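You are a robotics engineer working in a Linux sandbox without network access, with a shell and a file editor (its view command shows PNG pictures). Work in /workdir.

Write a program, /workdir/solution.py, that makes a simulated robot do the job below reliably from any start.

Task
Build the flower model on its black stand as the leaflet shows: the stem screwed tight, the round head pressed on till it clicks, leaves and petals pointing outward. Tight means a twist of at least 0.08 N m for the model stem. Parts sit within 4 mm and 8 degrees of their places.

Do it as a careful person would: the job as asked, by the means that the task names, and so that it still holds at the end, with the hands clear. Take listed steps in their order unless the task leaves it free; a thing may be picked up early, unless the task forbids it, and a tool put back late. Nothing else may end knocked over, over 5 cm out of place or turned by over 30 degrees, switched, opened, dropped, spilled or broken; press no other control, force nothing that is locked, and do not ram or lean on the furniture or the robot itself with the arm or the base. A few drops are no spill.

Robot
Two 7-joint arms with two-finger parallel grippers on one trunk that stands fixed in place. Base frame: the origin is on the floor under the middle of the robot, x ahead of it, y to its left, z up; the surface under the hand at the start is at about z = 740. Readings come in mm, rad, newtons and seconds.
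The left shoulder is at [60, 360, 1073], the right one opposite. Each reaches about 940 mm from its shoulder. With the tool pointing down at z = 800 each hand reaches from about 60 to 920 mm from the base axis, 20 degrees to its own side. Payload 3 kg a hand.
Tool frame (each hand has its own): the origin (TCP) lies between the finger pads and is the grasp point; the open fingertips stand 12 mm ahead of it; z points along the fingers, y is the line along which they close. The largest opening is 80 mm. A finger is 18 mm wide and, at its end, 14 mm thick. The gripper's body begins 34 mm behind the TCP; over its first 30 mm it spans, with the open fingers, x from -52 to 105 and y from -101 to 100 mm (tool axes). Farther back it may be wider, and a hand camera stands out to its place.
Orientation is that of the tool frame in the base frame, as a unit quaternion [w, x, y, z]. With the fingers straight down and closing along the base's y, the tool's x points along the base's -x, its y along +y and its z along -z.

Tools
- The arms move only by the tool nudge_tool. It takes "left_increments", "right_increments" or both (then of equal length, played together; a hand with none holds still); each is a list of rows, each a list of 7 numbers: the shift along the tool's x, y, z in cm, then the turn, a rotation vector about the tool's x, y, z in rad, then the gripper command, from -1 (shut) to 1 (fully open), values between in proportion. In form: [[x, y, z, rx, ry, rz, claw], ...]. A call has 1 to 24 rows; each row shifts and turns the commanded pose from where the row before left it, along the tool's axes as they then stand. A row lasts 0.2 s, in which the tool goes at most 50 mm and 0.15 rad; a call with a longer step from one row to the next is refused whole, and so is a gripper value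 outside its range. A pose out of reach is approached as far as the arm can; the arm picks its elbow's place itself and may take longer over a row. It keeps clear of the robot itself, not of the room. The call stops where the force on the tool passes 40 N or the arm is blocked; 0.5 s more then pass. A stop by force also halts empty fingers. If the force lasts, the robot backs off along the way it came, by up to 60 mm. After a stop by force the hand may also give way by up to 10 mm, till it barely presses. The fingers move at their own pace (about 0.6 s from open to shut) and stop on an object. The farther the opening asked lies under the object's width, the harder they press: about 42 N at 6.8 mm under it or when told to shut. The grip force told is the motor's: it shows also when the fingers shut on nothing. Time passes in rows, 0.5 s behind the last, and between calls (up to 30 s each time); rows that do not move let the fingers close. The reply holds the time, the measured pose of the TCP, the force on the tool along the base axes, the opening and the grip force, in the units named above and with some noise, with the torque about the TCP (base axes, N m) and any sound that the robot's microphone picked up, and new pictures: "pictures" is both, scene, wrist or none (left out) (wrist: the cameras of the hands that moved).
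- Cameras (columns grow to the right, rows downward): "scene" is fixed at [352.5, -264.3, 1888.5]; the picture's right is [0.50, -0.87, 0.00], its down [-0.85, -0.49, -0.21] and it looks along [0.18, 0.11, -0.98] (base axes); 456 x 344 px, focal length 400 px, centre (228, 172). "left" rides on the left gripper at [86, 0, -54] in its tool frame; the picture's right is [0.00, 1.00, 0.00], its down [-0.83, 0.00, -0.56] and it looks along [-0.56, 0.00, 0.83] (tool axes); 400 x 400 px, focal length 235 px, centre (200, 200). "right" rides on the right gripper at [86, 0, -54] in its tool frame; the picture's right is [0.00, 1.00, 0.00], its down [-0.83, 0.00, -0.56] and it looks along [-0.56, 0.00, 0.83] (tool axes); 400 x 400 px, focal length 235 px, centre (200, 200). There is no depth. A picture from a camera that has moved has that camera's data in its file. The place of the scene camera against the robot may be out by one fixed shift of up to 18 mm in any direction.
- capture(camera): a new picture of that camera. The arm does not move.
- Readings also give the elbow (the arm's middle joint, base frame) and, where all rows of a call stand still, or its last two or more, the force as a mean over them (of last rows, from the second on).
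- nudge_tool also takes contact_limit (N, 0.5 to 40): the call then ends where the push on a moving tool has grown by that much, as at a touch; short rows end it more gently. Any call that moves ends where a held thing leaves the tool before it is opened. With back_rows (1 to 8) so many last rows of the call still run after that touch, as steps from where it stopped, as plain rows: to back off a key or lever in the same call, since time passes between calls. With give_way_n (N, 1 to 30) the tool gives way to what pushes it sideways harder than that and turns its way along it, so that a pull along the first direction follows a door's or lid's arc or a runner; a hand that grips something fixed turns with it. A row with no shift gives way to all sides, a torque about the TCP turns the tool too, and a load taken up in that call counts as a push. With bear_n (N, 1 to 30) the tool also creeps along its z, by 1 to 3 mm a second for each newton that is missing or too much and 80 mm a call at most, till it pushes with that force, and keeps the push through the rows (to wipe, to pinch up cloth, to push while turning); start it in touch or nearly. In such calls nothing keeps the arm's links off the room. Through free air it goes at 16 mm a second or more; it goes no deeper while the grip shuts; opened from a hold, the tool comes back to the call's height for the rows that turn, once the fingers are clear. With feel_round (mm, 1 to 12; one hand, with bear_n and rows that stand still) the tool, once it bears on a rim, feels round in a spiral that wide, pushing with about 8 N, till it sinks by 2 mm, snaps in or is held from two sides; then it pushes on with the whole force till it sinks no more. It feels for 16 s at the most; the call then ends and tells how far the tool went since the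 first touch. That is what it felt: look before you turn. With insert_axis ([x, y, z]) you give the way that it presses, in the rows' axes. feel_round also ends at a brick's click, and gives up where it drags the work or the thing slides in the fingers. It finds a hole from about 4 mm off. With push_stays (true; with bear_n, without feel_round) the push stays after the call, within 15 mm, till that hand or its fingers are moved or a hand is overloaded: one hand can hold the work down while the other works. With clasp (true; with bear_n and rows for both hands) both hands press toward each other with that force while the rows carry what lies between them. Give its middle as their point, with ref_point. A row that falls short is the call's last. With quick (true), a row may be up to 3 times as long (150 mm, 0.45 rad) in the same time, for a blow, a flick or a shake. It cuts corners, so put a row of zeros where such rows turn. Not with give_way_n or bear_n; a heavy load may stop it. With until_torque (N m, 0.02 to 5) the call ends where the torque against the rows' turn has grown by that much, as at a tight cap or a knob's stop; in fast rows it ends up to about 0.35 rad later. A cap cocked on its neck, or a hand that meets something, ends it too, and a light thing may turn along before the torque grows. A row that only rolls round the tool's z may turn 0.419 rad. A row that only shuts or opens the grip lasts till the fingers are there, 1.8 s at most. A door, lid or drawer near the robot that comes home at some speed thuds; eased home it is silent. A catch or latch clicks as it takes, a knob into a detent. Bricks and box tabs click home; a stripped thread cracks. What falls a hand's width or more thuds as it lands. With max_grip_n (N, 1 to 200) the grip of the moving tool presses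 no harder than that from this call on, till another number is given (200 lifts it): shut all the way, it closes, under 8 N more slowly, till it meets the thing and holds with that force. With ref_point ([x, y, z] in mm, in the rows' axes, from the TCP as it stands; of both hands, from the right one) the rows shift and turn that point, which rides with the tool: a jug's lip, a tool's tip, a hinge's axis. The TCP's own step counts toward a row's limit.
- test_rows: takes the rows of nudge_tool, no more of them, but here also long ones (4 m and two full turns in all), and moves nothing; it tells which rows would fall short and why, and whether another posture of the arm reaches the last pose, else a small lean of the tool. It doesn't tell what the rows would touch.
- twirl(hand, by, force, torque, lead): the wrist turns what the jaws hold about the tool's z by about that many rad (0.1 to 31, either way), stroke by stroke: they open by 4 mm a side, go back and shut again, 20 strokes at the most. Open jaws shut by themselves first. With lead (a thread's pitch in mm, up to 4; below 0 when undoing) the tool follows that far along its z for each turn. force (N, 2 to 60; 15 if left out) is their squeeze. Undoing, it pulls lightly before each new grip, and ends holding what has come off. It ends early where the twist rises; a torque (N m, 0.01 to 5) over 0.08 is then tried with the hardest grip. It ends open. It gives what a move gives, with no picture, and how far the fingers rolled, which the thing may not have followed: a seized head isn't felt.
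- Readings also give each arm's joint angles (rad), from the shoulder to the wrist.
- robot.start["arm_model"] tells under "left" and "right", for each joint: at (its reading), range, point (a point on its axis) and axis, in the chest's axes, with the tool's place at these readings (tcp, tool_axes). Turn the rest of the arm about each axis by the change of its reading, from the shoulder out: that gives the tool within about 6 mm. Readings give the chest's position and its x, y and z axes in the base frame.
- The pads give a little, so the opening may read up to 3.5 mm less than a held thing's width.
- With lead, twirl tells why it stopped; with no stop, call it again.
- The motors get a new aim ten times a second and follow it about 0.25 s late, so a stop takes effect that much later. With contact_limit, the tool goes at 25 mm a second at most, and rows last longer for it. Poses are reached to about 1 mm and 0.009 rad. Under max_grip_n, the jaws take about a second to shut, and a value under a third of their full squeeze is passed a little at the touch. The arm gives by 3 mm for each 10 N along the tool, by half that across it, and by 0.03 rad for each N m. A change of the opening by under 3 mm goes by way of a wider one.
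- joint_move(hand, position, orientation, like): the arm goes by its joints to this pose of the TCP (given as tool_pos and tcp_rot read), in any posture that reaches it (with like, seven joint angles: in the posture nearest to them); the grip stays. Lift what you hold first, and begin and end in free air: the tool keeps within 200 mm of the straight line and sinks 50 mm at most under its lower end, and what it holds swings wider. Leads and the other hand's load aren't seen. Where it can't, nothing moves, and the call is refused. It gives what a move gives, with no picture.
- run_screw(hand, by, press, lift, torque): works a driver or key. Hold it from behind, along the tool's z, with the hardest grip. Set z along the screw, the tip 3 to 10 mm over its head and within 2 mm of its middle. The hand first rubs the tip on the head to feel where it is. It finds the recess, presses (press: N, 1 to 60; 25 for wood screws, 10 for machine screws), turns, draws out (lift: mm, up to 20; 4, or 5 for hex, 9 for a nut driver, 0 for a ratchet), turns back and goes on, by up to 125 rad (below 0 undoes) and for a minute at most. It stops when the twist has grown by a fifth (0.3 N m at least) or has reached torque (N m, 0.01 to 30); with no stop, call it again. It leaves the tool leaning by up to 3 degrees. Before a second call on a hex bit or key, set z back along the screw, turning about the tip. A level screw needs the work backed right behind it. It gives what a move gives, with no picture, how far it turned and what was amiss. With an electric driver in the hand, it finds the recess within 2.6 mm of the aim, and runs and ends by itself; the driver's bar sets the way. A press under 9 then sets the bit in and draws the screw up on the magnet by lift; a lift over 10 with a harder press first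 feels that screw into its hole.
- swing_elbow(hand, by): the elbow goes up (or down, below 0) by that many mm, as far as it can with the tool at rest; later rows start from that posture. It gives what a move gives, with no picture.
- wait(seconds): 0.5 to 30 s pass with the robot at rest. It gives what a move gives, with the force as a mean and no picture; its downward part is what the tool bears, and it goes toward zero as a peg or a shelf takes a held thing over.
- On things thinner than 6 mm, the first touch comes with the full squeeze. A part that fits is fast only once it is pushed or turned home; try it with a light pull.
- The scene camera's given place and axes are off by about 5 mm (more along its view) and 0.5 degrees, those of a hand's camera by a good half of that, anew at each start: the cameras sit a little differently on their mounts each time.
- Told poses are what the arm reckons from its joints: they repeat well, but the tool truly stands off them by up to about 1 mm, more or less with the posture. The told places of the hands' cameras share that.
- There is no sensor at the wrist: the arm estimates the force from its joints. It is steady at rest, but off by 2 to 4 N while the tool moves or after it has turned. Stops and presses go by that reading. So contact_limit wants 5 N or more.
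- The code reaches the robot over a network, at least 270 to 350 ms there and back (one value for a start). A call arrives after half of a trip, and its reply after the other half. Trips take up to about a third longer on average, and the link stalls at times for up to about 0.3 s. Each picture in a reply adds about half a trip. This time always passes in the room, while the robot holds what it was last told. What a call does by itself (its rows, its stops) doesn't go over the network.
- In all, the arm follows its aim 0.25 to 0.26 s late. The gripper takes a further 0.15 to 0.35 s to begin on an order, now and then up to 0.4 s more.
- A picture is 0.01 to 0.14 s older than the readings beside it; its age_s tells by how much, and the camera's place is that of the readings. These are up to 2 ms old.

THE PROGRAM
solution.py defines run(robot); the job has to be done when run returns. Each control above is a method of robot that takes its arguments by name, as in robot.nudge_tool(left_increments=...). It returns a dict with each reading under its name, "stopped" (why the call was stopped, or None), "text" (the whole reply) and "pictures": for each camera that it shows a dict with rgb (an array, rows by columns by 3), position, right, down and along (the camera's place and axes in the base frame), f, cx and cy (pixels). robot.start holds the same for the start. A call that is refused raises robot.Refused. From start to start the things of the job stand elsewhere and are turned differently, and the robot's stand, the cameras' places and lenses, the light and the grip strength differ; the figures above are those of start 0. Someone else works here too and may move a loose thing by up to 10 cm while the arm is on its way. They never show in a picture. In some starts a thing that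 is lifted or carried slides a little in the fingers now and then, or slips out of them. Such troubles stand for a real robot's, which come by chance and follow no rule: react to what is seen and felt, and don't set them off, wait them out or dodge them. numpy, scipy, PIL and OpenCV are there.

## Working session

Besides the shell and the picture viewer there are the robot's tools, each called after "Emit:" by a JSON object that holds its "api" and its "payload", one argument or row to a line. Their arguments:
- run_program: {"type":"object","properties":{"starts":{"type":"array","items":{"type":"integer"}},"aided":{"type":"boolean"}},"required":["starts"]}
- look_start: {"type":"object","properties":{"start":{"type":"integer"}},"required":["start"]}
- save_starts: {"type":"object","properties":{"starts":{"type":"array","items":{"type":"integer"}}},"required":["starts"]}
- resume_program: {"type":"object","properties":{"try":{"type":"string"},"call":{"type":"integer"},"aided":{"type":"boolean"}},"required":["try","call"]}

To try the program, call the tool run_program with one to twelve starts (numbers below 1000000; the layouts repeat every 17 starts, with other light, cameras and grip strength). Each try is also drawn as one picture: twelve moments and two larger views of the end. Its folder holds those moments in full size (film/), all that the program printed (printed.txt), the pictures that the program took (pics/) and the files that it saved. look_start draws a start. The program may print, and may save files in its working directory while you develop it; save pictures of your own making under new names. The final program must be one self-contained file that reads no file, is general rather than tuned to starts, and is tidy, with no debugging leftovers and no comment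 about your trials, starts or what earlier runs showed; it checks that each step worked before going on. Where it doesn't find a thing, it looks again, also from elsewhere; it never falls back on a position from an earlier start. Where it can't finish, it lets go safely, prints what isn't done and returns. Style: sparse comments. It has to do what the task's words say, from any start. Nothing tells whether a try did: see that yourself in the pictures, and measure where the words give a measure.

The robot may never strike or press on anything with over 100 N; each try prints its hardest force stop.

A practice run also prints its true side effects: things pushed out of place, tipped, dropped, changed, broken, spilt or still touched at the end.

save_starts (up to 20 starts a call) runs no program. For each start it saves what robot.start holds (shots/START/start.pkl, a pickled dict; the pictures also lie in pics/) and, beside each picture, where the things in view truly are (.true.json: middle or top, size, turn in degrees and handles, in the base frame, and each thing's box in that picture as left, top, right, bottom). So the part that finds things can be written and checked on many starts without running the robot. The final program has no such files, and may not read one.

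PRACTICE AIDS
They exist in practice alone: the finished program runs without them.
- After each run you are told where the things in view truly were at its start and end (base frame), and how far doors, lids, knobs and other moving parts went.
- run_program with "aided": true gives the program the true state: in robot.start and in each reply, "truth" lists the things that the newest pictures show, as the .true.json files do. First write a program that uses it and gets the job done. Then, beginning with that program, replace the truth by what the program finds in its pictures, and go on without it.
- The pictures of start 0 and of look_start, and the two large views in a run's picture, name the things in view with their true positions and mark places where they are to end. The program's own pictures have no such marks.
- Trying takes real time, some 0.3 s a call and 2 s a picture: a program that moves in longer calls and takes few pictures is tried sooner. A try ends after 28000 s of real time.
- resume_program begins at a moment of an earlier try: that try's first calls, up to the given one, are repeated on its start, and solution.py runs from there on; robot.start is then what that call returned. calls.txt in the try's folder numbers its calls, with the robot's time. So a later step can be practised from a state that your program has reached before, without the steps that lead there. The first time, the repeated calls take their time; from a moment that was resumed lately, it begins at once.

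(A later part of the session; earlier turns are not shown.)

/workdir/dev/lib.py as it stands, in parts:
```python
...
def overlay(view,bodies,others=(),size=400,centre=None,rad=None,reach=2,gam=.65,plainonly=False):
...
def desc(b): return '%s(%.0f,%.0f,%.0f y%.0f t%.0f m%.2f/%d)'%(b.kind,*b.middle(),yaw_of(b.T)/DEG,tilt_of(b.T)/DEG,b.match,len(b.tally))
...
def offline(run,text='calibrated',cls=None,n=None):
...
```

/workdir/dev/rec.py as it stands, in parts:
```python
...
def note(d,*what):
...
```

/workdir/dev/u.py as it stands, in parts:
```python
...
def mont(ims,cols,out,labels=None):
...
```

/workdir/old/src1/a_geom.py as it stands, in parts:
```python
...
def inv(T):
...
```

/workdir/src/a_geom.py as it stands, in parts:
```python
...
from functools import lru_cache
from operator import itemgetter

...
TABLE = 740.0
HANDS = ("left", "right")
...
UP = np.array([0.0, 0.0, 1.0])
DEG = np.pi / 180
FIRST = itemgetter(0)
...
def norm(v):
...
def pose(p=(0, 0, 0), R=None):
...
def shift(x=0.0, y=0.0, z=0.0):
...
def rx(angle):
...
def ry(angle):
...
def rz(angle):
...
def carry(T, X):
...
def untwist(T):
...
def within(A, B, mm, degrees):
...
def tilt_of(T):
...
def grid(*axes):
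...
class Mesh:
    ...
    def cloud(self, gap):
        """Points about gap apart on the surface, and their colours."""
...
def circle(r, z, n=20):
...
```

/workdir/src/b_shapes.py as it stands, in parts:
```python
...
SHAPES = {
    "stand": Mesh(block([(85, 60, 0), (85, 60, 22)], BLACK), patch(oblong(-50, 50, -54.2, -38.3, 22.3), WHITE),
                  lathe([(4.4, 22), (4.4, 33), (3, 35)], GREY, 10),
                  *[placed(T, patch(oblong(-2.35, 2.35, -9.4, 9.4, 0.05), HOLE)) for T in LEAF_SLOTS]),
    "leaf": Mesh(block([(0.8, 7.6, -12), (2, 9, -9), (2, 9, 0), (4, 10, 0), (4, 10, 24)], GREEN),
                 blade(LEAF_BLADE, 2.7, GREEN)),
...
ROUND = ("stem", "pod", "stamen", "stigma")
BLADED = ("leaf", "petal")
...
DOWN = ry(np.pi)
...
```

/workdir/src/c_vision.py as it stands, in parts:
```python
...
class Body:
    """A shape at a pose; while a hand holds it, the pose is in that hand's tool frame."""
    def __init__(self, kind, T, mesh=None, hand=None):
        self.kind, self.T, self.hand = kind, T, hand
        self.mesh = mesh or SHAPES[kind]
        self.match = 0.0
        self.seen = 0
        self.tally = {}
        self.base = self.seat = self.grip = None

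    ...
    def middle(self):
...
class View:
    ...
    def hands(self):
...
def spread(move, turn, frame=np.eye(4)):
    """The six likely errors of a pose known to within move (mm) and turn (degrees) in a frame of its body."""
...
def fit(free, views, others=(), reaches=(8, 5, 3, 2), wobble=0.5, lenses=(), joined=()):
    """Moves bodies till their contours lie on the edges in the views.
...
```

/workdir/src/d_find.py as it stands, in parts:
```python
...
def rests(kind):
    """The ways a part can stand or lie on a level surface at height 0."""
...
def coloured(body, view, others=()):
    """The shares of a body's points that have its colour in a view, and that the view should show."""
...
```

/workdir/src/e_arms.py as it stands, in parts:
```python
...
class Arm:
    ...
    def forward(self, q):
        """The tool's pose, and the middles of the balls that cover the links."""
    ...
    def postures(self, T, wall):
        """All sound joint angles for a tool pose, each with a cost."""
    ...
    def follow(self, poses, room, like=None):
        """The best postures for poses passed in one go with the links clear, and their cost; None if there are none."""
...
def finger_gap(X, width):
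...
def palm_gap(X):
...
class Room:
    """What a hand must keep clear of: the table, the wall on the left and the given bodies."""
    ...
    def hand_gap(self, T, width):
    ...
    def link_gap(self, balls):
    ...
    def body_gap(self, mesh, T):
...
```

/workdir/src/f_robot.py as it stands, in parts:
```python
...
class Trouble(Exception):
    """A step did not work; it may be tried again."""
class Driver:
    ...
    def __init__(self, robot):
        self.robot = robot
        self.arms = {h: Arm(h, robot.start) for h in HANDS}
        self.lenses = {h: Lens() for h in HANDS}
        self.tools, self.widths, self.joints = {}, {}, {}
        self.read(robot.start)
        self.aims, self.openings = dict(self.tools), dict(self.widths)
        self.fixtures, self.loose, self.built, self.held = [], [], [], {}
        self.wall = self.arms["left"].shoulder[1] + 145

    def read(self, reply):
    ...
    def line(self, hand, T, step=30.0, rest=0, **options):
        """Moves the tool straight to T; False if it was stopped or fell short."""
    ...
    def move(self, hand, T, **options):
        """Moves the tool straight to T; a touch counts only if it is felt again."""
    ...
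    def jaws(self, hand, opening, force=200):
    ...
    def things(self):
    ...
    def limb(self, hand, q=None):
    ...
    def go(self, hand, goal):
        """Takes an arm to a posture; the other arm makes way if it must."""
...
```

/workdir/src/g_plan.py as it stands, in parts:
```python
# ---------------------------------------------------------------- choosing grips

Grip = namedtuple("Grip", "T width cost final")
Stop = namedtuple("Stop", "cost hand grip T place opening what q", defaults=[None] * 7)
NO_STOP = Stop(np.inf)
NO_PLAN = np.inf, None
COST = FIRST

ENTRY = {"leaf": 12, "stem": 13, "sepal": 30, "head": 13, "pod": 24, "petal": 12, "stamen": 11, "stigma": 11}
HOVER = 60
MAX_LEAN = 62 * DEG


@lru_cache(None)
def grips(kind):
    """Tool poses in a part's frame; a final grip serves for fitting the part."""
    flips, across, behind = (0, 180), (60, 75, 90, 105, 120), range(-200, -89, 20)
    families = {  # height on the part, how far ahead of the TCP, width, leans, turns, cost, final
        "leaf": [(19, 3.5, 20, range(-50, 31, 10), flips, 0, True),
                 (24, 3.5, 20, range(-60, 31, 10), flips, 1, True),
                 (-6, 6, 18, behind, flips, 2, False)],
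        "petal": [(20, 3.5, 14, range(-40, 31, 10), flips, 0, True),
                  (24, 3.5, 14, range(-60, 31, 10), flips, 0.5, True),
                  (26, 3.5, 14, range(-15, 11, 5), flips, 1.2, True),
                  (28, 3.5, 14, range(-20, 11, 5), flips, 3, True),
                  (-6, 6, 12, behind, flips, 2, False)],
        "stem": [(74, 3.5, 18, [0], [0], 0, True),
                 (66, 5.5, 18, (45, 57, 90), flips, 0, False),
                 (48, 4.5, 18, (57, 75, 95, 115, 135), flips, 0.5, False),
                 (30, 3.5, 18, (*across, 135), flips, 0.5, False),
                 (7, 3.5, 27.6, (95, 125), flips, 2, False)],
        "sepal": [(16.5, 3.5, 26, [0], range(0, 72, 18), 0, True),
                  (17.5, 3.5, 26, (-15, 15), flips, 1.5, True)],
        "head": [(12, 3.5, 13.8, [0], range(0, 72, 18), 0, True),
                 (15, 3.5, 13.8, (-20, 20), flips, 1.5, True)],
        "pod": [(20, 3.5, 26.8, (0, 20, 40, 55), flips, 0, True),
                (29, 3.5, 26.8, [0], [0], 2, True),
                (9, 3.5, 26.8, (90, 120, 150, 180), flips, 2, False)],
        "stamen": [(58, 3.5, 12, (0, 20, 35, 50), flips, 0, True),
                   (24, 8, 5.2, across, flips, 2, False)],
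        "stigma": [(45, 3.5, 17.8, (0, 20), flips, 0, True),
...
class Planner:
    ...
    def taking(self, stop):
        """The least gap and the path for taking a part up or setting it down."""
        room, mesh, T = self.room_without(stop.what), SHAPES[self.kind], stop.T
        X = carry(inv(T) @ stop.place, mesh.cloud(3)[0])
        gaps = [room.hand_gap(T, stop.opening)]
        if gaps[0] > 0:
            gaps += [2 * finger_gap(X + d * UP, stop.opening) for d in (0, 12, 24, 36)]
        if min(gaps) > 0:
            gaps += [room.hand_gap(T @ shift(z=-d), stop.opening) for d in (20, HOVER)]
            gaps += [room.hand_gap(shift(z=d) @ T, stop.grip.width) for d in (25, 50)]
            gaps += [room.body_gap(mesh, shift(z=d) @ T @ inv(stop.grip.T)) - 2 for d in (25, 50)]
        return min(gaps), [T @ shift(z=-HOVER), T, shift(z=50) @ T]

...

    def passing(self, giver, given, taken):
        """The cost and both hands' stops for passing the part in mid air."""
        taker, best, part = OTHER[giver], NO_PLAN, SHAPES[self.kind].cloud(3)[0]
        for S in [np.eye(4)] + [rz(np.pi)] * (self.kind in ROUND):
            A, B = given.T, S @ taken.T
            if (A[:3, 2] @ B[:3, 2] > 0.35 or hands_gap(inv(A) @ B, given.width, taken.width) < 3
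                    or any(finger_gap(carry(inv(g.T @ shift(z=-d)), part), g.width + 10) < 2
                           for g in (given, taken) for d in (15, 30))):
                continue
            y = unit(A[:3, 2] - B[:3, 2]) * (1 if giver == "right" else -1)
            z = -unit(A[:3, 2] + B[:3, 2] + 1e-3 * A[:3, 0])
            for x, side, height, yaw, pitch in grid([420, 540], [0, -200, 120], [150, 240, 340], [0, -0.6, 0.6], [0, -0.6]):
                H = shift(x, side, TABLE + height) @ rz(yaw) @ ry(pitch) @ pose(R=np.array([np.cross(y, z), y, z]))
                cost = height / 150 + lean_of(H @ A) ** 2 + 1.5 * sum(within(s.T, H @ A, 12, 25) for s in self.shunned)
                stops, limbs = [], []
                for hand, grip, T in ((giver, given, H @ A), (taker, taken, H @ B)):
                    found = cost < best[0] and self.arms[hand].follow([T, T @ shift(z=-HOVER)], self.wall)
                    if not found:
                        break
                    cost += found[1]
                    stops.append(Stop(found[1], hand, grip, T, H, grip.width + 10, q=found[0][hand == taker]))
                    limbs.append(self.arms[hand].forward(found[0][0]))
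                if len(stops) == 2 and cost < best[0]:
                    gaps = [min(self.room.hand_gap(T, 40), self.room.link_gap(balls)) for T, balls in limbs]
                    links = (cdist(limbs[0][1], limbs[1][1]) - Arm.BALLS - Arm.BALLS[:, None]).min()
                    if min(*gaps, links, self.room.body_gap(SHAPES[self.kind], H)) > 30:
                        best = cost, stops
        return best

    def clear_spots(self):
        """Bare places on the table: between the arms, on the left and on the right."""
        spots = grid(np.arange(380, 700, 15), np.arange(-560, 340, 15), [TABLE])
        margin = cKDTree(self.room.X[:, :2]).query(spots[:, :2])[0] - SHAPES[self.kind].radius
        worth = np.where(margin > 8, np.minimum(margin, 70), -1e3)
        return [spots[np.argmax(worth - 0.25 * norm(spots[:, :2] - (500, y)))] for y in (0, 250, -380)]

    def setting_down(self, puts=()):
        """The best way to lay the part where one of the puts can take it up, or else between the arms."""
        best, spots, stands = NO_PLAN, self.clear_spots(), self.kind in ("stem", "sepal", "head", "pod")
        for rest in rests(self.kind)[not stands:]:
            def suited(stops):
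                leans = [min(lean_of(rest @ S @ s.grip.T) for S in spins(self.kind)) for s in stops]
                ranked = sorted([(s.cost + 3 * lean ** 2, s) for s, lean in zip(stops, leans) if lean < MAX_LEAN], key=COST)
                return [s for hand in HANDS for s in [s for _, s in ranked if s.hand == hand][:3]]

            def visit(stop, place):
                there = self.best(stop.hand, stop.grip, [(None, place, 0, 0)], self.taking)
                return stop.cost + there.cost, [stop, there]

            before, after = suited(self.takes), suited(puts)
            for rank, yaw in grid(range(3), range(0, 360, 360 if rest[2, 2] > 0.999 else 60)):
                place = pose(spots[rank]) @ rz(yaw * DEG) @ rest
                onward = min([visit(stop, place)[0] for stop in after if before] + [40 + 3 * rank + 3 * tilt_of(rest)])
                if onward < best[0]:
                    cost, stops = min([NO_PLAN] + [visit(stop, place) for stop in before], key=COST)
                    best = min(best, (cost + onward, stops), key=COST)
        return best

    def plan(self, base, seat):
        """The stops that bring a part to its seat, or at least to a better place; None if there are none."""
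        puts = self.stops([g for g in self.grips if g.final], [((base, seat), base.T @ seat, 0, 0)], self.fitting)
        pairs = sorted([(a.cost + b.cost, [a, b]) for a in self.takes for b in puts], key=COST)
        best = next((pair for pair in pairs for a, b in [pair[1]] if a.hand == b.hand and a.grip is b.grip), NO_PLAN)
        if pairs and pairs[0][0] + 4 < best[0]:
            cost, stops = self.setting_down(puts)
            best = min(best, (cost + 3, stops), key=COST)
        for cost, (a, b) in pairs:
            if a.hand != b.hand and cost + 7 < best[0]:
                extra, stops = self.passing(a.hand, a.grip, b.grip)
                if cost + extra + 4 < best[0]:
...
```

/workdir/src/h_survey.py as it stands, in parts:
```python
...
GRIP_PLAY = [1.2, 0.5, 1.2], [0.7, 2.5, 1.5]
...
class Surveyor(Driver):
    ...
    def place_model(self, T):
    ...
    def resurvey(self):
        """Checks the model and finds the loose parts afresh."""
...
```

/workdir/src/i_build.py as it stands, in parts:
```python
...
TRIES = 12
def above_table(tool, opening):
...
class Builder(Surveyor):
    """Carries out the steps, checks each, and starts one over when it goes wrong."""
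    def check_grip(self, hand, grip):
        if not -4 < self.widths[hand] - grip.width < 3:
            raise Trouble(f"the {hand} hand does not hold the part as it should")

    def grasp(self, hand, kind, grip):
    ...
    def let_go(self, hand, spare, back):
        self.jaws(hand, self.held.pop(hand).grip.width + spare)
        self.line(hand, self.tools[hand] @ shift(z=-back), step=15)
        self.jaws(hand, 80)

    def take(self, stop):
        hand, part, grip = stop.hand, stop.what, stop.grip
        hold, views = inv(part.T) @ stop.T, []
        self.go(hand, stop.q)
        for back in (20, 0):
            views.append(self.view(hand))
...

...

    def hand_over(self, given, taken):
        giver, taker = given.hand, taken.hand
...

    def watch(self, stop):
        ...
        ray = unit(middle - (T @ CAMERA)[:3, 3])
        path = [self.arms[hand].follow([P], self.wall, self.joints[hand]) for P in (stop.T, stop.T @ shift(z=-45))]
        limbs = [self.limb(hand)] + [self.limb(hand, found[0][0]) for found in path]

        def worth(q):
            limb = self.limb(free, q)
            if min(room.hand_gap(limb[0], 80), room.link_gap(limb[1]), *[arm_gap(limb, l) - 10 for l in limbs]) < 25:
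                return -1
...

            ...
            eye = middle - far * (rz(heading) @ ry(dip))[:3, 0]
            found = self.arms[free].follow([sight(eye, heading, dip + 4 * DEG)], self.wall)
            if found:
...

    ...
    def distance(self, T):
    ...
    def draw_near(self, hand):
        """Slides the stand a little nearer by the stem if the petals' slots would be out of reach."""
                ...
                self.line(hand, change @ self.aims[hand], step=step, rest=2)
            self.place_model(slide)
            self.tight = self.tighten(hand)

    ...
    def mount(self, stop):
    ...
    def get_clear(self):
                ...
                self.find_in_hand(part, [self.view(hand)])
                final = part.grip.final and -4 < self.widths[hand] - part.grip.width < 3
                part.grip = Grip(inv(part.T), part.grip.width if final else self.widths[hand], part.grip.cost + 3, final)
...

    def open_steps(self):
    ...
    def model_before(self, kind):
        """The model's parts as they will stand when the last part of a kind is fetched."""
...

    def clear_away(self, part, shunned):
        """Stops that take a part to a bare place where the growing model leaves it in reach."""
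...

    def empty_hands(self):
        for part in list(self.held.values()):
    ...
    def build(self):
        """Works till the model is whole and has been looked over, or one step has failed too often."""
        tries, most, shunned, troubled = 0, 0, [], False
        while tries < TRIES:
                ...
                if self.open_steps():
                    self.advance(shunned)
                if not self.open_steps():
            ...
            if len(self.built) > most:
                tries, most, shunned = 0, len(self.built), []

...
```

```bash
cd /workdir && python3 - <<'E'
def sub(f,a,b,n=1):
    s=open('src/'+f).read(); assert a in s,(f,a); open('src/'+f,'w').write(s.replace(a,b) if n==0 else s.replace(a,b,n))
sub('a_geom.py','from operator','from itertools import product\nfrom operator')
s=open('src/g_plan.py').read()
passing=s[s.index('    def passing('):s.index('    def clear_spots(')].replace('T @ shift(z=-HOVER)], self.wall)','T @ shift(z=-HOVER)], self.room)')
open('src/g_plan.py','w').write('''# ---------------------------------------------------------------- choosing grips

Grip = namedtuple("Grip", "T width cost final")
Stop = namedtuple("Stop", "cost hand grip T place opening what q path", defaults=[None] * 8)
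NO_STOP = Stop(np.inf)
NO_PLAN = np.inf, None
COST = FIRST

ENTRY = {"leaf": 12, "stem": 13, "sepal": 30, "head": 13, "pod": 24, "petal": 12, "stamen": 11, "stigma": 11}
HOVER = 60
MAX_LEAN = 62 * DEG


@lru_cache(None)
def grips(kind):
    """Tool poses in a part's frame; a final grip serves for fitting the part."""
    flips, across, behind = (0, 180), (60, 75, 90, 105, 120), range(-200, -89, 20)
    families = {  # x and z on the part, how far ahead of the TCP, width, leans, turns, cost, final
        "leaf": [(0, 19, 3.5, 20, range(-50, 31, 10), flips, 0, True),
                 (0, 24, 3.5, 20, range(-60, 31, 10), flips, 1, True),
                 (0, 17, 3.5, 20, range(-130, -69, 20), flips, 2, False),
                 (0, -6, 6, 18, behind, flips, 2, False)],
        "petal": [(0, 20, 3.5, 14, range(-40, 31, 10), flips, 0, True),
                  (0, 24, 3.5, 14, range(-60, 31, 10), flips, 0.5, True),
                  (0, 26, 3.5, 14, range(-15, 11, 5), flips, 1.2, True),
                  (0, 28, 3.5, 14, range(-20, 11, 5), flips, 3, True),
                  (0, 17, 3.5, 14, range(-130, -69, 20), flips, 2, False),
                  (0, -6, 6, 12, behind, flips, 2, False)],
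        "stem": [(0, 74, 3.5, 18, [0], [0], 0, True),
                 (0, 66, 5.5, 18, (45, 57, 90), flips, 0, False),
                 (0, 48, 4.5, 18, (57, 75, 95, 115, 135), flips, 0.5, False),
                 (0, 30, 3.5, 18, (*across, 135), flips, 0.5, False),
                 (0, 7, 3.5, 27.6, (95, 125), flips, 2, False)],
        "sepal": [(0, 17.3, 3.5, 26, [0], range(0, 72, 18), 0, True),
                  (0, 18.5, 3.5, 26, (-15, 15), flips, 1.5, True),
                  (0, 19.5, 3.5, 26, (-45, -30, 30, 45), flips, 2, True),
                  (38, 5, 8, 21.5, (155, 180, 205), flips, 3, False)],
        "head": [(0, 12, 3.5, 13.8, [0], range(0, 72, 18), 0, True),
                 (0, 15, 3.5, 13.8, (-40, -20, 20, 40), flips, 1.5, True),
                 (14, -7.5, 11.5, 74.6, [90], flips, 3, False),
                 (22.5, -7.5, 3.5, 74.6, [180], flips, 3, False)],
        "pod": [(0, 20, 3.5, 26.8, (0, 20, 40, 55), flips, 0, True),
                (0, 29, 3.5, 26.8, [0], [0], 2, True),
                (0, 9, 3.5, 26.8, (90, 120, 150, 180), flips, 2, False)],
        "stamen": [(0, 58, 3.5, 12, (0, 20, 35, 50), flips, 0, True),
                   (0, 57, 7.5, 12, (50, 70, 90), flips, 2, False),
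                   (0, 24, 8, 5.2, (45, *across, 135), flips, 2, False)],
        "stigma": [(0, 45, 3.5, 17.8, (0, 20), flips, 0, True),
                   (0, 45, 8.5, 17.8, [58], flips, 2, True),
                   (0, 45, 5, 17.8, [86], flips, 1, False),
                   (0, 17, 7, 6.8, (*across, 86, 135), flips, 1, False)],
    }
    found = []
    for x, z, ahead, width, leans, turns, cost, final in families[kind]:
        for lean, turn in grid(leans, turns) * DEG:
            sine, cosine = abs(np.sin(lean)), abs(np.cos(lean))
            # across a lying part, the fingers' corners reach equally far past its axis at any lean
            back = 12 - (12 - ahead - 9 * cosine) / sine if kind in ROUND and not final and sine > 0.6 else ahead
            T = shift(x, 0, z) @ ry(lean) @ rz(turn) @ DOWN @ shift(z=-back)
            X = carry(inv(T), SHAPES[kind].cloud(2)[0])
            if palm_gap(X) > 2 and finger_gap(X, width) > -0.5 - 1.5 * (x > 0):
                found.append(Grip(T, width, cost + final * (lean ** 2 + (kind in BLADED and T[0, 0] > 0)), final))
    return sorted(found, key=lambda grip: grip.cost)


@lru_cache(None)
def spins(kind):
    """The turns about its axis that leave a part looking the same."""
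    return [rz(a * DEG) for a in range(0, 360, 18 if kind in ROUND else 360 if kind in BLADED else 72)]


def levelled(part):
    """A round part's pose, turned about its axis till its y is level."""
    return part.T @ rz(np.arctan2(part.T[2, 1], part.T[2, 0])) if part.kind in ROUND else part.T


def skews(part):
    """Yaws and rolls by which the hand may be off its grip: a lying part turns as the fingers close."""
    if tilt_of(part.T) < 12 * DEG:
        return [(0, 0)]
    yaw = 0.5 if part.kind in ROUND else 0.25
    return [(0, 0), (-yaw, 0), (yaw, 0)] + [(0, -0.2), (0, 0.2)] * (part.kind not in ROUND)


def lean_of(tool):
    return np.pi - tilt_of(tool)


def tightness(gap):
    return np.inf if gap < 0.7 else 2.5 / min(gap, 8) - 2.5 / 8


class Planner:
    """Finds where to take one of the parts and where to fit it, with a hand-over or a set-down if need be."""

    def __init__(self, driver, parts, bodies=None, slack=7, patience=()):
        self.driver, self.arms, self.parts, self.kind = driver, driver.arms, parts, parts[0].kind
        self.mesh, self.slack, self.patience = parts[0].mesh, slack, dict(zip(map(id, parts), patience))
        self.bodies = [body for body in bodies or driver.things() if [body] != parts]
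        self.room_without = lru_cache(None)(lambda part: Room([b for b in self.bodies if b is not part], driver.wall))
        self.room = self.room_without(None)
        if parts[0].hand:
            self.grips = grips(self.kind) + [parts[0].grip]
            self.takes = [Stop(0, parts[0].hand, parts[0].grip, driver.tools[parts[0].hand])]
        else:
            self.grips = grips(self.kind)
            places = [(part, levelled(part), *skew) for part in parts for skew in skews(part)]
            self.takes = self.stops(self.grips, places, self.taking)

    def failures(self, hand, T):
        return sum(stop.hand == hand and within(stop.T, T, 12, 25) for stop in self.driver.tried)

    def stops(self, among, places, price):
        """The best stop for each hand and grip, unless it costs far more than another."""
        found = [NO_STOP]
        for grip, hand in product(among, HANDS):
            found.append(self.best(hand, grip, places, price, min(map(COST, found)) + self.slack))
        return [stop for stop in found if stop.hand]

    def best(self, hand, grip, places, price, limit=np.inf):
        """The cheapest stop over the part's spins and the places (what, pose, the hand's yaw and roll off the grip)."""
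        options = []
        for what, place, yaw, roll in places:
            askew = pose(place[:3, 3]) @ rz(yaw) @ pose(-place[:3, 3]) @ place
            opening = min(grip.width + 10 + 25 * abs(yaw), 80)
            for S in spins(self.kind):
                T = pose((place @ S @ grip.T)[:3, 3], askew @ S @ grip.T @ rx(roll))
                if lean_of(T) < MAX_LEAN:
                    cost = grip.cost / 2 + lean_of(T) ** 2 + 3.5 * bool(yaw or roll) + 1.5 * self.failures(hand, T)
                    options.append(Stop(cost + self.patience.get(id(what), 0), hand, grip, T, place @ S, opening, what))
        return self.cheapest(options, price, limit)

    def cheapest(self, options, price, limit=np.inf):
        """Adds the costs of the arm's postures and of the gaps along the path; price gives that gap and path."""
        best = Stop(limit)
        for stop in sorted(options, key=COST):
            arm = self.arms[stop.hand]
            if stop.cost >= best.cost - 0.02:
                break
            if stop.cost + arm.postures(stop.T, self.room.wall)[1].min(initial=np.inf) < best.cost:
                gap, path = price(stop)
                if found := stop.cost + tightness(gap) < best.cost and arm.follow(path, self.room):
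                    cost = stop.cost + tightness(gap) + found[1]
                    best = min(best, stop._replace(cost=cost, q=found[0][0], path=path), key=COST)
        return best

    def reaching(self, stop):
        """The least gap for the open fingers on their way to a part, or away from it."""
        room, T = self.room_without(stop.what), stop.T
        gap = room.hand_gap(T, stop.opening)
        if gap > 0:
            X = carry(inv(T) @ stop.place, self.mesh.cloud(3)[0])
            gap = min(gap, *[2 * finger_gap(X + d * UP, stop.opening) for d in (0, 12, 24, 36)])
        if gap > 0:
            gap = min(gap, *[room.hand_gap(T @ shift(z=-d), w) for d, w in ((22, stop.opening), (45, 80), (HOVER, 80))])
        return gap

    def taking(self, stop):
        """The least gap and the path for taking a part out into free air: straight up, or aside first."""
        room, T, reach = self.room_without(stop.what), stop.T, self.reaching(stop)
        held, best = T @ inv(stop.grip.T), (-1, None)
        ways = [(22 * UP, up * UP) for up in (50, 90)]
        ways += [(16 * UP, 16 * UP + side) for side in (-80 * T[:3, 2], *circle(70, 0, 6))]
        for first, last in ways if reach > 0.7 else []:
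            end = pose(last)
            gap = min(reach, room.body_gap(self.mesh, end @ held) - 10, room.hand_gap(end @ T, stop.grip.width) - 5)
            for step in np.linspace(first, last, int(norm(last - first) / 9) + 1, endpoint=False):
                if gap > best[0]:
                    gap = min(gap, 2 * room.body_gap(self.mesh, pose(step) @ held),
                              room.hand_gap(pose(step) @ T, stop.grip.width))
            best = max(best, (gap, [T @ shift(z=-HOVER), T, pose(first) @ T, end @ T]), key=FIRST)
            if gap >= min(reach, 5):
                break
        return best

    def laying(self, stop):
        gaps = [self.reaching(stop)]
        for up in (25, 50, 75, 100) if gaps[0] > 0 else []:
            gaps += [self.room.hand_gap(shift(z=up) @ stop.T, stop.grip.width),
                     self.room.body_gap(self.mesh, shift(z=up) @ stop.place)]
        return min(gaps), [shift(z=100) @ stop.T, stop.T, stop.T @ shift(z=-HOVER)]

    def fitting(self, stop):
        path = [shift(z=ENTRY[self.kind] + 45) @ stop.T, stop.T, stop.T @ shift(z=-45)]
        return min(self.room.hand_gap(T, stop.grip.width + 7) for T in path + [shift(z=20) @ stop.T]), path

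'''+passing.replace('SHAPES[self.kind]','self.mesh').replace('1.5 * sum(within(s.T, H @ A, 12, 25) for s in self.shunned)','1.5 * self.failures(giver, H @ A)')+'''    def clear_spots(self):
        """Bare places on the table: between the arms, on the left and on the right."""
        spots = grid(np.arange(380, 700, 15), np.arange(-560, 340, 15), [TABLE])
        margin = cKDTree(self.room.X[:, :2]).query(spots[:, :2])[0] - self.mesh.radius
        worth = np.where(margin > 8, np.minimum(margin, 70), -1e3)
        return [spots[np.argmax(worth - 0.25 * norm(spots[:, :2] - (500, y)))] for y in (0, 250, -380)]

    def setting_down(self, puts=()):
        """The best way to lay the part where one of the puts can take it up, or else between the arms."""
        best, spots, stands = NO_PLAN, self.clear_spots(), self.kind in ("stem", "sepal", "head", "pod")
        for rest in rests(self.kind)[not stands:]:
            def suited(stops):
                leans = [min(lean_of(rest @ S @ s.grip.T) for S in spins(self.kind)) for s in stops]
                ranked = sorted([(s.cost + 3 * lean ** 2, s) for s, lean in zip(stops, leans) if lean < MAX_LEAN], key=COST)
                return [s for hand in HANDS for s in [s for _, s in ranked if s.hand == hand][:3]]

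            def visit(stop, place):
                there = self.best(stop.hand, stop.grip, [(None, place, 0, 0)], self.laying)
                return stop.cost + there.cost, [stop, there]

            before, after = suited(self.takes), suited(puts)
            for rank, yaw in grid(range(3), range(0, 360, 360 if rest[2, 2] > 0.999 else 60)):
                place = pose(spots[rank]) @ rz(yaw * DEG) @ rest
                onward = min([visit(stop, place)[0] for stop in after if before] + [40 + 3 * rank + 3 * tilt_of(rest)])
                if onward < best[0]:
                    cost, stops = min([NO_PLAN] + [visit(stop, place) for stop in before], key=COST)
                    best = min(best, (cost + onward, stops), key=COST)
        return best

    def dragging(self):
        """A stop that slides the part, pressed under the shut fingertips, to where it can be gripped."""
        part, rolls = self.parts[0], self.kind in ROUND and tilt_of(self.parts[0].T) > 1
        X, along = carry(part.T, self.mesh.cloud(2)[0]), rz(np.arctan2(part.T[1, 2], part.T[0, 2]))
        top = X[np.argmax(X[:, 2] - 0.6 * norm((X - X.mean(0))[:, :2]))]
        tools = [pose(top) @ along @ rz(turn) @ DOWN @ ry(lean) @ shift(9 * np.sign(lean), 0, -12)
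                 for turn, lean in grid(range(0, 360, 45), (0, -25, 25, -50, 50)) * DEG]
        options = [Stop(3 * lean_of(T) + 1.5 * self.failures(hand, T), hand, None, T, part.T, 0, part)
                   for T, hand in product(tools, HANDS)]

        def free(step):
            return self.room.body_gap(self.mesh, pose(step + 8 * UP) @ part.T)

        for far, turn in grid([50, 80, 120, 170, 240], range(0, 360, 180 if rolls else 30)):
            steps = np.linspace(0, far * (along @ rz(turn * DEG))[:3, 0], far // 8)
            moved = Body(self.kind, pose(steps[-2]) @ part.T)

            def sliding(stop):
                path = [stop.T @ shift(z=-HOVER), *[pose(step) @ stop.T for step in steps]]
                path.append(path[-1] @ shift(z=-HOVER))
                return min(self.room.hand_gap(shift(z=2) @ T, 0) for T in path), path[:2] + path[-2:]

            if (min(map(free, steps)) >= min(free(steps[0]), 2) - 1 and free(steps[-1]) >= free(steps[0]) - 1
                    and Planner(self.driver, [moved], self.bodies, 0).takes):
                if (stop := self.cheapest(options, sliding)).hand:
                    return [stop]
        return None

    def puts(self, base, seat):
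        return self.stops([g for g in self.grips if g.final], [((base, seat), base.T @ seat, 0, 0)], self.fitting)

    def plan(self, base, seat):
        """The stops that bring a part to its seat, or at least to a better place; None if there are none."""
        puts = self.puts(base, seat)
        pairs = sorted([(a.cost + b.cost, [a, b]) for a in self.takes for b in puts], key=COST)
        best = next((pair for pair in pairs for a, b in [pair[1]] if a.hand == b.hand and a.grip is b.grip), NO_PLAN)
        if pairs and pairs[0][0] + 4 < best[0]:
            cost, stops = self.setting_down(puts)
            best = min(best, (cost + 3, stops), key=COST)
        for cost, (a, b) in pairs:
            if a.hand != b.hand and cost + 7 < best[0]:
                extra, stops = self.passing(a.hand, a.grip, b.grip)
                if cost + extra + 4 < best[0]:
                    best = cost + extra + 4, [a, *stops, b]
        return best[1]


''')
# builder
f='i_build.py'
sub('f_robot.py','self.fixtures, self.loose, self.built, self.held = [], [], [], {}','self.fixtures, self.loose, self.built, self.held, self.tried = [], [], [], {}, []')
sub(f,'''        if not -4 < self.widths[hand] - grip.width < 3:''','''        if not -3 < self.widths[hand] - grip.width < 1.5:''')
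sub(f,'final = part.grip.final and -4 < self.widths[hand] - part.grip.width < 3','final = part.grip.final and abs(self.widths[hand] - part.grip.width) < 1.5 and part.match > 0.4')
s=open('src/'+f).read()
a=s.index('    def take('); b=s.index('    def hand_over(')
s=s[:a]+'''    def locate(self, stop, views):
        """Looks at the part that a stop is for and gives the stop's pose as it now has to be."""
        part, hold = stop.what, inv(stop.place) @ stop.T
        views.append(self.view(stop.hand))
        was = part.T
        fit({part: spread(2, 2, hold)}, views, self.things(), (9, 5, 3, 2), 0.1)
        found, shown = coloured(part, views[-1], self.things() + views[-1].hands())
        good, seen = part.tally.get(views[-1], (0, 0))
        note(self, "look", found, shown, good, seen, untwist(inv(was @ hold) @ part.T @ hold) * [1, 1, 1, 57, 57, 57])
        if found < 0.2 * shown or good < 0.4 * seen or not within(part.T @ hold, stop.T, 10, 12):
            raise Trouble(f"the {part.kind} is not where it was")
        return part.T @ hold

    def take(self, stop):
        hand, part, views = stop.hand, stop.what, []
        part.T = stop.place
        self.go(hand, stop.q)
        for back in (20, 0):
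            T = above_table(self.locate(stop, views), stop.opening)
            self.openings[hand] = stop.opening
            self.move(hand, T @ shift(z=-back), step=10, contact_limit=14)
        self.jaws(hand, 0, 8)
        self.move(hand, shift(z=6) @ T, step=3)
        self.held[hand] = self.grasp(hand, part.kind, stop.grip)
        self.loose.remove(part)
        for way_out in stop.path[2:]:
            self.move(hand, way_out @ inv(stop.T) @ T, step=10)
        self.check_grip(hand, stop.grip)

    def drag(self, stop):
        hand, slide = stop.hand, stop.path[2] @ inv(stop.T)
        self.jaws(hand, 0)
        self.go(hand, stop.q)
        T = self.locate(stop, [])
        self.move(hand, T @ shift(z=-8), step=10, contact_limit=14)
        self.line(hand, shift(z=-3) @ T, step=1.5, contact_limit=7)
        self.line(hand, slide @ self.aims[hand], step=6, rest=2)
        self.move(hand, self.aims[hand] @ shift(z=-HOVER), step=10)
        self.jaws(hand, 80)
        stop.what.T = slide @ stop.what.T
        self.resurvey()

    def find_in_hand(self, part, views):
        """Fits a held part to the views, also if it has slid or swung between the fingers."""
        def refined(T, give):
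            body = Body(part.kind, T, hand=part.hand)
            for view in views:
                view.held = [body]
            fit({body: give * spread(*GRIP_PLAY, inv(T))}, views, self.things(), (4 + 2 * give, 4, 3, 2),
                [0 if view.hand == part.hand else 1.5 for view in views])
            return body

        def likeliest(turn):
            bodies = [Body(part.kind, shift(x, 0, z + 3.5) @ ry(turn) @ shift(z=-3.5) @ inv(part.grip.T), hand=part.hand)
                      for x, z in grid([0, -6, 6], [0, 5, 10, 16, -5])]
            return max([(sum(coloured(body, view)[0] for view in views), body.T) for body in bodies], key=FIRST)

        best = refined(inv(part.grip.T), 1)
        if best.match < 0.75:
            starts = [T for _, T in sorted(map(likeliest, np.arange(-1.8, 1.9, 0.15)), key=FIRST)[-6:]]
            starts += [shift(z=z) @ inv(part.grip.T) for z in (0, 6, 12)]
            other = max([refined(T, 2.5) for T in starts], key=Body.merit)
            if other.match > max(best.match + 0.2, 0.6):
                best, part.grip = other, part.grip._replace(T=inv(other.T))
                note(self, "SLID", untwist(other.T @ inv(part.T)) * [1, 1, 1, 57, 57, 57])
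        for view in views:
            view.held = [part]
        note(self, "in hand", best.match, best.seen, untwist(best.T @ part.grip.T) * [1, 1, 1, 57, 57, 57])
        part.match = best.match
        if best.match > 0.5:
            part.T = best.T

    def set_down(self, stop):
        """Lowers the held part till it is on the table or touches something, and lets go."""
        hand, part = stop.hand, self.held[stop.hand]
        self.go(hand, stop.q)
        self.find_in_hand(part, [self.view(hand)])
        T = stop.place @ inv(part.T)
        if not within(T, stop.T, 25, 15):
            raise Trouble(f"the {part.kind} has shifted in the fingers")
        T = above_table(T, stop.opening)
        self.move(hand, shift(z=90) @ T)
        with suppress(Trouble):
            self.move(hand, shift(z=12) @ T, step=10, contact_limit=12)
            self.line(hand, T, step=3, contact_limit=9)
        self.loose.append(Body(part.kind, stop.place))
        self.let_go(hand, 10, HOVER)
        fit({self.loose[-1]: spread(4, 5)}, [self.view(hand)], self.things(), (12, 8, 5, 3, 2), 0)
        note(self, "laid", self.loose[-1].match)
        if self.loose[-1].match < 0.45:
            raise Trouble(f"the {part.kind} did not stay where it was put")

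'''+s[b:]
a=s.index('    def clear_away('); b=s.index('    def empty_hands(')
s=s[:a]+'''    def clear_away(self, part):
        """Stops that take a part to a bare place where the growing model leaves it in reach."""
        planner = Planner(self, [part], self.things() + self.model_before(part.kind))
        planner.takes = Planner(self, [part]).takes
        return planner.setting_down()[1]

    def gets_boxed_in(self, part):
        now, later = [min(map(COST, Planner(self, [part], self.things() + to_come, 0).takes), default=np.inf)
                      for to_come in ([], self.model_before(part.kind))]
        return later > now + 5

    def in_the_way(self, part):
        """Whether a loose part lies on the model or could not be taken once the model has grown."""
        far = norm((part.middle() - self.built[0].T[:3, 3])[:2])
        return far < 60 or far < 330 and (part.middle()[2] > TABLE + 85 or self.gets_boxed_in(part))

    def urgency(self, part):
        """How hard it would be to take a part last, when only an upright grip fits between its neighbours."""
        planner = Planner(self, [part], self.things() + self.model_before(part.kind))
        return min([stop.cost + 12 * lean_of(stop.grip.T) ** 2 for stop in planner.takes] + [7])

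    def proposals(self):
        """Plans for the next move, the most wanted first: make room, fit a part, or get a part free."""
        kind, on, seats = self.open_steps()[0]
        base = next(body for body in self.built if body.kind == on)
        seats = sorted(seats, key=lambda seat: -self.distance(base.T @ seat))
        for part in self.held.values():
            yield part.kind == kind and Planner(self, [part]).plan(base, seats[0]) or self.clear_away(part)
            return
        parts = [part for part in self.loose if part.kind == kind]
        if not parts:
            raise Trouble(f"no {kind} was found")
        for part in filter(self.in_the_way, self.loose):
            yield part.kind == kind and Planner(self, [part]).plan(base, seats[0]) or self.clear_away(part)
        patience = [7 - self.urgency(part) for part in parts if len(parts) > 1 and on == "head"]
        planner = Planner(self, parts, patience=patience)
        for seat in seats:
            yield planner.plan(base, seat)
        for other in self.loose:
            if [other] != parts and min(norm(other.middle() - body.middle()) for body in parts + [base]) < 200:
                freed = Planner(self, [p for p in parts if p is not other], [b for b in self.things() if b is not other], 0)
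                yield freed.takes and freed.puts(base, seats[0]) and self.clear_away(other)
        for part in [] if planner.takes else parts:
            yield Planner(self, [part]).dragging()

    def advance(self):
        """Fits the next part or lays one better."""
        stops = next(filter(None, self.proposals()), None)
        if not stops:
            raise Trouble(f"the hands find no way to fit the {self.open_steps()[0][0]}")
        note(self, "PLAN", (stops[0].what or self.held[stops[0].hand]).kind, [(s.hand, round(float(s.cost), 1), round(lean_of(s.T) / DEG)) for s in stops], "" if stops[-1].what else "LAY")
        self.tried += stops
        if len(stops) == 1:
            return self.drag(*stops)
        first, *passing, last = stops
        if not self.held:
            self.take(first)
        if passing:
            self.hand_over(*passing)
        if last.what:
            self.mount(last)
        else:
            self.set_down(last)
            self.tried.pop()

'''+s[b:]
open('src/'+f,'w').write(s)
sub(f,'tries, most, shunned, troubled = 0, 0, [], False','tries, most, troubled = 0, 0, False')
sub(f,'self.advance(shunned)','self.advance()')
sub(f,'tries, most, shunned = 0, len(self.built), []','tries, most, self.tried = 0, len(self.built), []')
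sub(f,'self.place_model(slide)','self.place_model(slide @ stand)')
sub(f,'''        path = [self.arms[hand].follow([P], self.wall, self.joints[hand]) for P in (stop.T, stop.T @ shift(z=-45))]
        limbs = [self.limb(hand)] + [self.limb(hand, found[0][0]) for found in path]
''','''        path = [self.arms[hand].follow([P], room, self.joints[hand]) for P in stop.path[1:]]
        limbs = [self.limb(hand)] + [self.limb(hand, found[0][0]) for found in path if found]
''')
sub(f,'room.link_gap(limb[1]), *[arm_gap','room.link_gap(limb[1]) + 10, *[arm_gap')
sub(f,'dip + 4 * DEG)], self.wall)','dip + 4 * DEG)], room)')
sub(f,'self.jaws(hand, self.held.pop(hand).grip.width + spare)','self.jaws(hand, min(max(self.held.pop(hand).grip.width, self.widths[hand]) + spare, 80))')
E
cat > dev/dry.py <<'E'
import sys
exec(open('/workdir/dev/lib.py').read())
def dry(d,name,full=False):
    out=[]; n=0; t0=time.time()
    while d.open_steps():
        kind,on,seats=d.open_steps()[0]; base=next(b for b in d.built if b.kind==on)
        t=time.time(); st=next(filter(None,d.proposals()),None); n+=1; seat=seats[0]
        if not st or n>8:
            out.append('%s NO PLAN %s'%(kind,[desc(b)[:-9] for b in d.loose if b.kind==kind])); d.loose.remove([b for b in d.loose if b.kind==kind][0])
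        elif len(st)==1:
            s=st[0]; sl=s.path[2]@inv(s.T); out.append('%s DRAG %s %s%.1f/%d'%(kind,sl[:2,3].round(),s.hand[0],s.cost,lean_of(s.T)/DEG)); s.what.T=sl@s.what.T; continue
        else:
            side=norm((st[0].path[-1]-st[0].T)[:2,3])>1
            if full or len(st)>2 or not st[-1].what or max(map(COST,st))>3 or side: out.append('%s %s%s%s'%(st[0].what.kind[:4],','.join('%s%.1f/%d'%(s.hand[0],s.cost,lean_of(s.T)/DEG) for s in st),'' if st[-1].what else ' LAY',' SIDE'*int(side)))
            d.loose.remove(st[0].what)
            if not st[-1].what: d.loose.append(Body(st[0].what.kind,st[-1].place)); continue
            seat=st[-1].what[1]
        b=Body(kind,base.T@seat@ry(2.5*DEG*(kind in BLADED))); b.base,b.seat=base,seat; d.built.append(b); n=0
        if kind=='stem':
            d.jaws=d.line=d.tighten=lambda *a,**k:True; d.draw_near('left')
    print(name,'%.0fs'%(time.time()-t0),' | '.join(out),flush=True)
if __name__=='__main__':
    for r in sys.argv[1:]: dry(offline(r,cls=Builder),r)
E
export OMP_NUM_THREADS=1 OPENBLAS_NUM_THREADS=1; ls -d runs/01[02]*; python3 dev/dry.py 012_start{78,82,70,72,77,80} & python3 dev/dry.py 012_start{81,84,71,74,79,83}; wait
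```

```text
runs/010_start51
runs/010_start52
runs/010_start53
runs/010_start56
runs/010_start57
runs/010_start59
runs/010_start64
runs/012_start70
runs/012_start71
runs/012_start72
runs/012_start74
runs/012_start77
runs/012_start78
runs/012_start79
runs/012_start80
runs/012_start81
runs/012_start82
runs/012_start83
runs/012_start84
012_start81 87s peta r0.2/7,r0.2/8 LAY | leaf l4.3/29,l0.1/0 | peta l1.0/22,l1.0/21 LAY | peta l7.2/27,l0.5/0 | peta r7.2/38,r0.5/0 | peta l7.3/4,l0.5/0 | stam r2.5/34,r0.8/35 SIDE | stam r5.5/19,r0.2/20 | stam r7.0/0,r0.0/0 | stam r7.0/0,r0.0/0 | stig r1.4/0,r0.3/43,l0.4/42,l0.0/0
012_start78 117s stem DRAG [ -9. -49.] r0.0/0 | stem r1.8/31,r0.4/62,l0.8/62,l0.0/0 | peta r5.6/27,r0.1/9 | peta r7.3/4,r0.5/0 | peta r7.6/37,r0.5/0 | peta l7.2/27,l0.9/0 SIDE | stam r7.0/0,r0.0/0 | stam r7.0/0,r0.0/0 | stam r7.0/0,r0.0/0 | stam r7.0/0,r0.0/0 | stig r4.0/27,r2.8/58
012_start84 88s leaf l6.2/30,l1.8/39 | peta l6.4/26,l1.3/10 SIDE | peta r6.9/32,r0.9/4 | peta l4.3/37,l0.5/0 | stam r7.0/0,r0.0/0 | stam r7.0/0,r0.0/0 | stam r7.0/0,r0.0/0 | stam r7.0/0,r0.0/0
012_start82 108s peta r0.1/5,r0.3/28 LAY | peta l3.7/23,l1.6/29 | peta r6.6/4,r0.5/0 | peta r7.3/38,r0.6/0 | peta l7.2/26,l1.3/10 | peta r0.9/17,r0.2/18 LAY | stam r7.0/0,r0.0/0 | stam r7.0/0,r0.0/0 | stam r7.0/0,r0.0/0 | stam r7.0/0,r0.0/0 | stig r3.3/0,r0.2/52,l0.7/53,l0.2/19
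012_start71 85s peta l7.0/37,l0.7/0 | peta r7.3/27,r0.5/0 | peta l7.4/37,l0.5/0 | stam r7.0/0,r0.0/0 | stam r7.0/0,r0.0/0 | stam r7.0/0,r0.0/0 | stam r7.0/0,r0.0/0 | stig r4.1/28,r2.7/58
012_start70 61s leaf l3.1/47,l0.8/19 | peta r0.3/3,r0.3/1 LAY | peta l3.8/7,l0.5/19 | peta r7.4/32,r1.0/4 | peta r7.3/38,r0.7/0 | peta l7.3/27,l0.7/0 | peta l0.3/6,l0.2/8 LAY | stam r7.2/20,r0.2/19 | stam r7.2/19,r0.2/19 | stam r7.0/0,r0.2/0 | stam r7.0/0,r0.0/0 | stig r3.7/27,r2.9/58
012_start74 89s leaf l4.8/20,l0.2/17 LAY | stem r2.1/33,r1.5/59 LAY | peta r2.7/17,r0.2/19 SIDE | peta r5.0/33,r0.8/4 | peta r7.5/36,r0.6/0 | peta l4.1/3,l0.3/1 LAY | peta r7.2/38,r0.6/0 | stam r7.0/0,r0.4/0 | stam r7.0/1,r0.2/0 | stam r7.0/0,r0.0/0 | stam r7.0/0,r0.0/0 | stig l4.0/27,l2.7/57
012_start72 76s peta r3.8/22,r2.6/14 | peta r7.2/37,r0.5/0 | peta l7.2/4,l0.5/0 | stam r7.0/0,r0.0/0 | stam r7.0/0,r0.0/0 | stam r7.0/0,r0.0/0 | stam r7.0/0,r0.0/0 | stig l3.5/27,l2.9/57
012_start79 82s peta l0.2/7,l0.2/8 LAY | stem r0.3/16,r0.2/37,l0.0/37,l0.1/0 | peta r6.7/38,r0.5/0 | peta r7.2/37,r0.6/0 | peta l7.2/27,l0.6/0 | stam r7.0/0,r0.0/0 | stam r7.0/0,r0.0/0 | stam r7.0/0,r0.0/0 | stam r7.0/0,r0.0/0 | stig r3.1/28,r3.0/57
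012_start77 109s peta r7.4/27,r0.5/0 | peta l7.2/36,l0.5/0 | peta l7.3/37,l0.6/0 | peta l4.8/29,l1.4/9 | stam r7.0/0,r0.0/0 | stam r7.0/0,r0.0/0 | stam r7.0/0,r0.0/0 | stam r7.0/0,r0.0/0 | stig r4.4/28,r2.7/57
012_start83 79s peta r4.0/37,r0.5/0 | peta l7.5/32,l0.9/5 | peta r7.3/25,r2.6/14 | stam r7.0/0,r0.0/0 | stam r7.0/0,r0.0/0 | stam r7.0/0,r0.0/0 | stam r7.0/0,r0.0/0 | stig r3.2/27,r2.7/58
Still running in the background as job /tmp/bash_jobs.1000/0d3520a08816 (pid 4867).
```

```bash
cd /workdir && export OMP_NUM_THREADS=1 OPENBLAS_NUM_THREADS=1; cat > tmp/q1.py <<'E'
exec(open('/workdir/dev/lib.py').read())
note=lambda d,*a: print('  ',*a)
ims=[];lab=[]
for run,n in (('012_start74',143),('012_start84',302),('012_start74',53)):
  for k in (2,1):
    d=offline(run,cls=Builder,n=n); p=list(d.held.values())[0]
    vs=[d.V[n-1],d.V[n]][:k]; t=time.time(); d.find_in_hand(p,vs); print(run,k,time.time()-t)
    if k==2:
        for v in vs: ims.append(overlay(v,[p],d.things(),266,rad=90)); lab.append(str(n))
mont(ims,6,'/workdir/tmp/a.png',lab)
E
python3 tmp/q1.py
cat > dev/sim.py <<'E'
# kinematic dry run: routes are computed, nothing is seen
import sys
exec(open('/workdir/dev/lib.py').read())
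class Sim(Builder):
    nsw=0; rt=0
    def put(s,h,q): s.joints[h]=q; s.tools[h]=s.aims[h]=s.arms[h].forward(q)[0]
    def swing(s,h,q,splits=2): s.nsw+=1; s.put(h,q)
    def line(s,h,T,**k):
        f=s.arms[h].follow([T],Room([],s.wall),s.joints[h])
        if f: s.put(h,f[0][0])
        else: s.out.append('unreach')
        s.aims[h]=T; s.widths[h]=s.held[h].grip.width if h in s.held else s.openings[h]; s.reply['stopped']=None; return True
    def route(s,h,g):
        t=time.time(); w=Builder.route(s,h,g); s.rt+=time.time()-t; return w
    def view(s,h): return None
    def check_grip(s,h,g): s.widths[h]=g.width
    def locate(s,stop,v): return stop.T
    def find_in_hand(s,p,v): p.match=1
    def measure(s,h): pass
    def push_home(s,h,f): return True
    def tighten(s,h): return True
    def gauge(s,*a): return True
    def seated(s,*a): return True
    def resurvey(s): pass
    def inspect(s): pass
    def call(s,*a,**k): return True
def fit(free,*a,**k):
    for b in free: b.match=1
def note(d,*a):
    if a[0]=='TROUBLE': d.out.append('!%s [%s]'%(a[1],d.last))
    if a[0]=='PLAN':
        d.last='%s %s %s'%(a[1],','.join('%s%.1f/%d'%(h[0],c,l) for h,c,l in a[2]),a[3])
        if len(a[2])!=2 or a[3]: d.out.append(d.last.split()[0]+(' LAY' if a[3] else ' DRAG' if len(a[2])==1 else ' PASS'))
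_print=print; print=lambda *a,**k:None; TRIES=5
def sim(d,name):
    d.out=[]; d.last=''; t=time.time(); d.reply=dict(d.reply); d.build()
    _print(name,'OK' if not d.open_steps() else 'FAIL','%.0fs routes %.0fs swings %d'%(time.time()-t,d.rt,d.nsw),' | '.join(d.out)[:400],flush=True)
if __name__=='__main__':
    for r in sys.argv[1:]: sim(offline(r,cls=Sim),r)
E
python3 dev/sim.py 012_start{77,78} & python3 dev/sim.py 012_start{84,82}; wait
```

```text
   in hand 0.17100371747211895 269 [ 1.56  0.14  1.76 -0.03  3.37 -0.  ]
012_start74 2 0.545074462890625
   SLID [-9.49 -0.23 11.21 -0.39 46.11  0.7 ]
   in hand 1.0 86 [ 0.  0.  0.  0. -0.  0.]
012_start74 1 0.28282713890075684
   SLID [-11.48  -0.33   7.18  -0.02  60.11   1.03]
   in hand 0.8157894736842105 190 [ 0. -0.  0. -0. -0. -0.]
012_start84 2 0.5847904682159424
   SLID [-12.71   0.06   8.43  -0.48  60.6   -0.44]
   in hand 0.927710843373494 83 [-0. -0.  0.  0.  0. -0.]
012_start84 1 0.31333327293395996
   in hand 0.843956043956044 455 [-0.23 -0.03  0.4  -0.12  0.35 -0.04]
012_start74 2 0.04877829551696777
   in hand 0.9658385093167702 322 [-0.34  0.03  0.49  0.14  0.56  0.04]
012_start74 1 0.028191804885864258
012_start84 OK 120s routes 10s swings 90 
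012_start77 OK 124s routes 9s swings 92 
012_start82 OK 136s routes 10s swings 109 petal LAY | petal LAY | stigma PASS
012_start78 OK 135s routes 7s swings 102 stem DRAG | stem PASS
```

View /workdir/tmp/a.png

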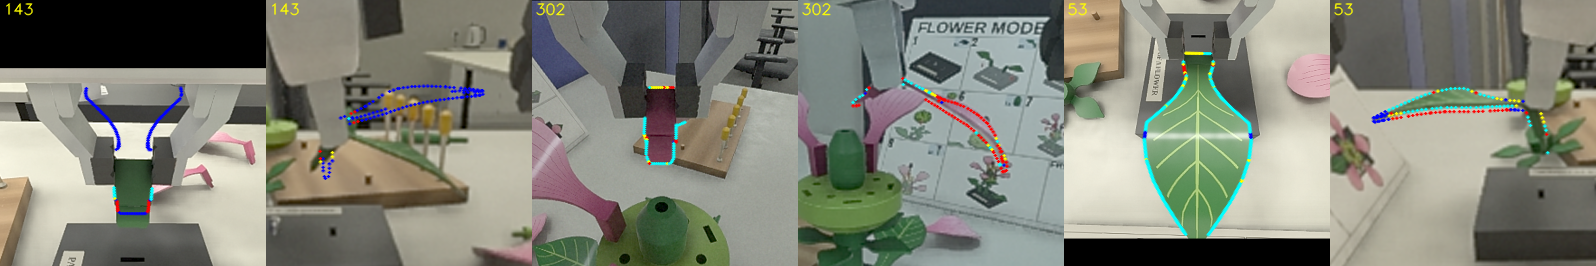

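```bash
cd /workdir && export OMP_NUM_THREADS=1 OPENBLAS_NUM_THREADS=1; cat > tmp/q1.py <<'E'
exec(open('/workdir/dev/lib.py').read())
note=lambda d,*a: print('  ',*a)
_fit=fit
def fit(free,*a,**k):
    b=list(free)[0]; T0=b.T; _fit(free,*a,**k); print(untwist(T0@p.grip.T)[[0,2,4]]*[1,1,57],untwist(b.T@p.grip.T)[[0,2,4]]*[1,1,57],np.ravel(list(b.tally.values())))
d=offline('012_start74',cls=Builder,n=143); p=list(d.held.values())[0]
d.find_in_hand(p,[d.V[142],d.V[143]])
E
python3 tmp/q1.py
```

```text
[0. 0. 0.] [1.56 1.76 3.37] [ 41 154   5 115]
[ 5.48 16.04  8.55] [ 5.94 17.7   8.76] [ 37 152  16 138]
[-9.42 12.73 76.95] [-11.11  13.02  72.04] [ 30  86   4 155]
[ 3.61 16.94 42.75] [-1.49 11.96 32.5 ] [ 58 117  28 138]
[-2.74 17.32 51.3 ] [-5.16 13.08 49.33] [ 36  98   7 142]
[-9.26 18.23 68.4 ] [-10.5   15.97  62.36] [ 54  99   7 159]
[-9.04 17.76 59.85] [-8.74 10.69 49.45] [ 86  87  11 139]
[0. 0. 0.] [ 2.85  2.43 13.42] [ 66 161   5 115]
[0. 6. 0.] [ 0.92  3.28 17.48] [ 72 144  12 101]
[ 0. 12.  0.] [2.17 9.34 2.84] [ 56 168   6 130]
   in hand 0.17100371747211895 269 [ 1.56  0.14  1.76 -0.03  3.37 -0.  ]
```

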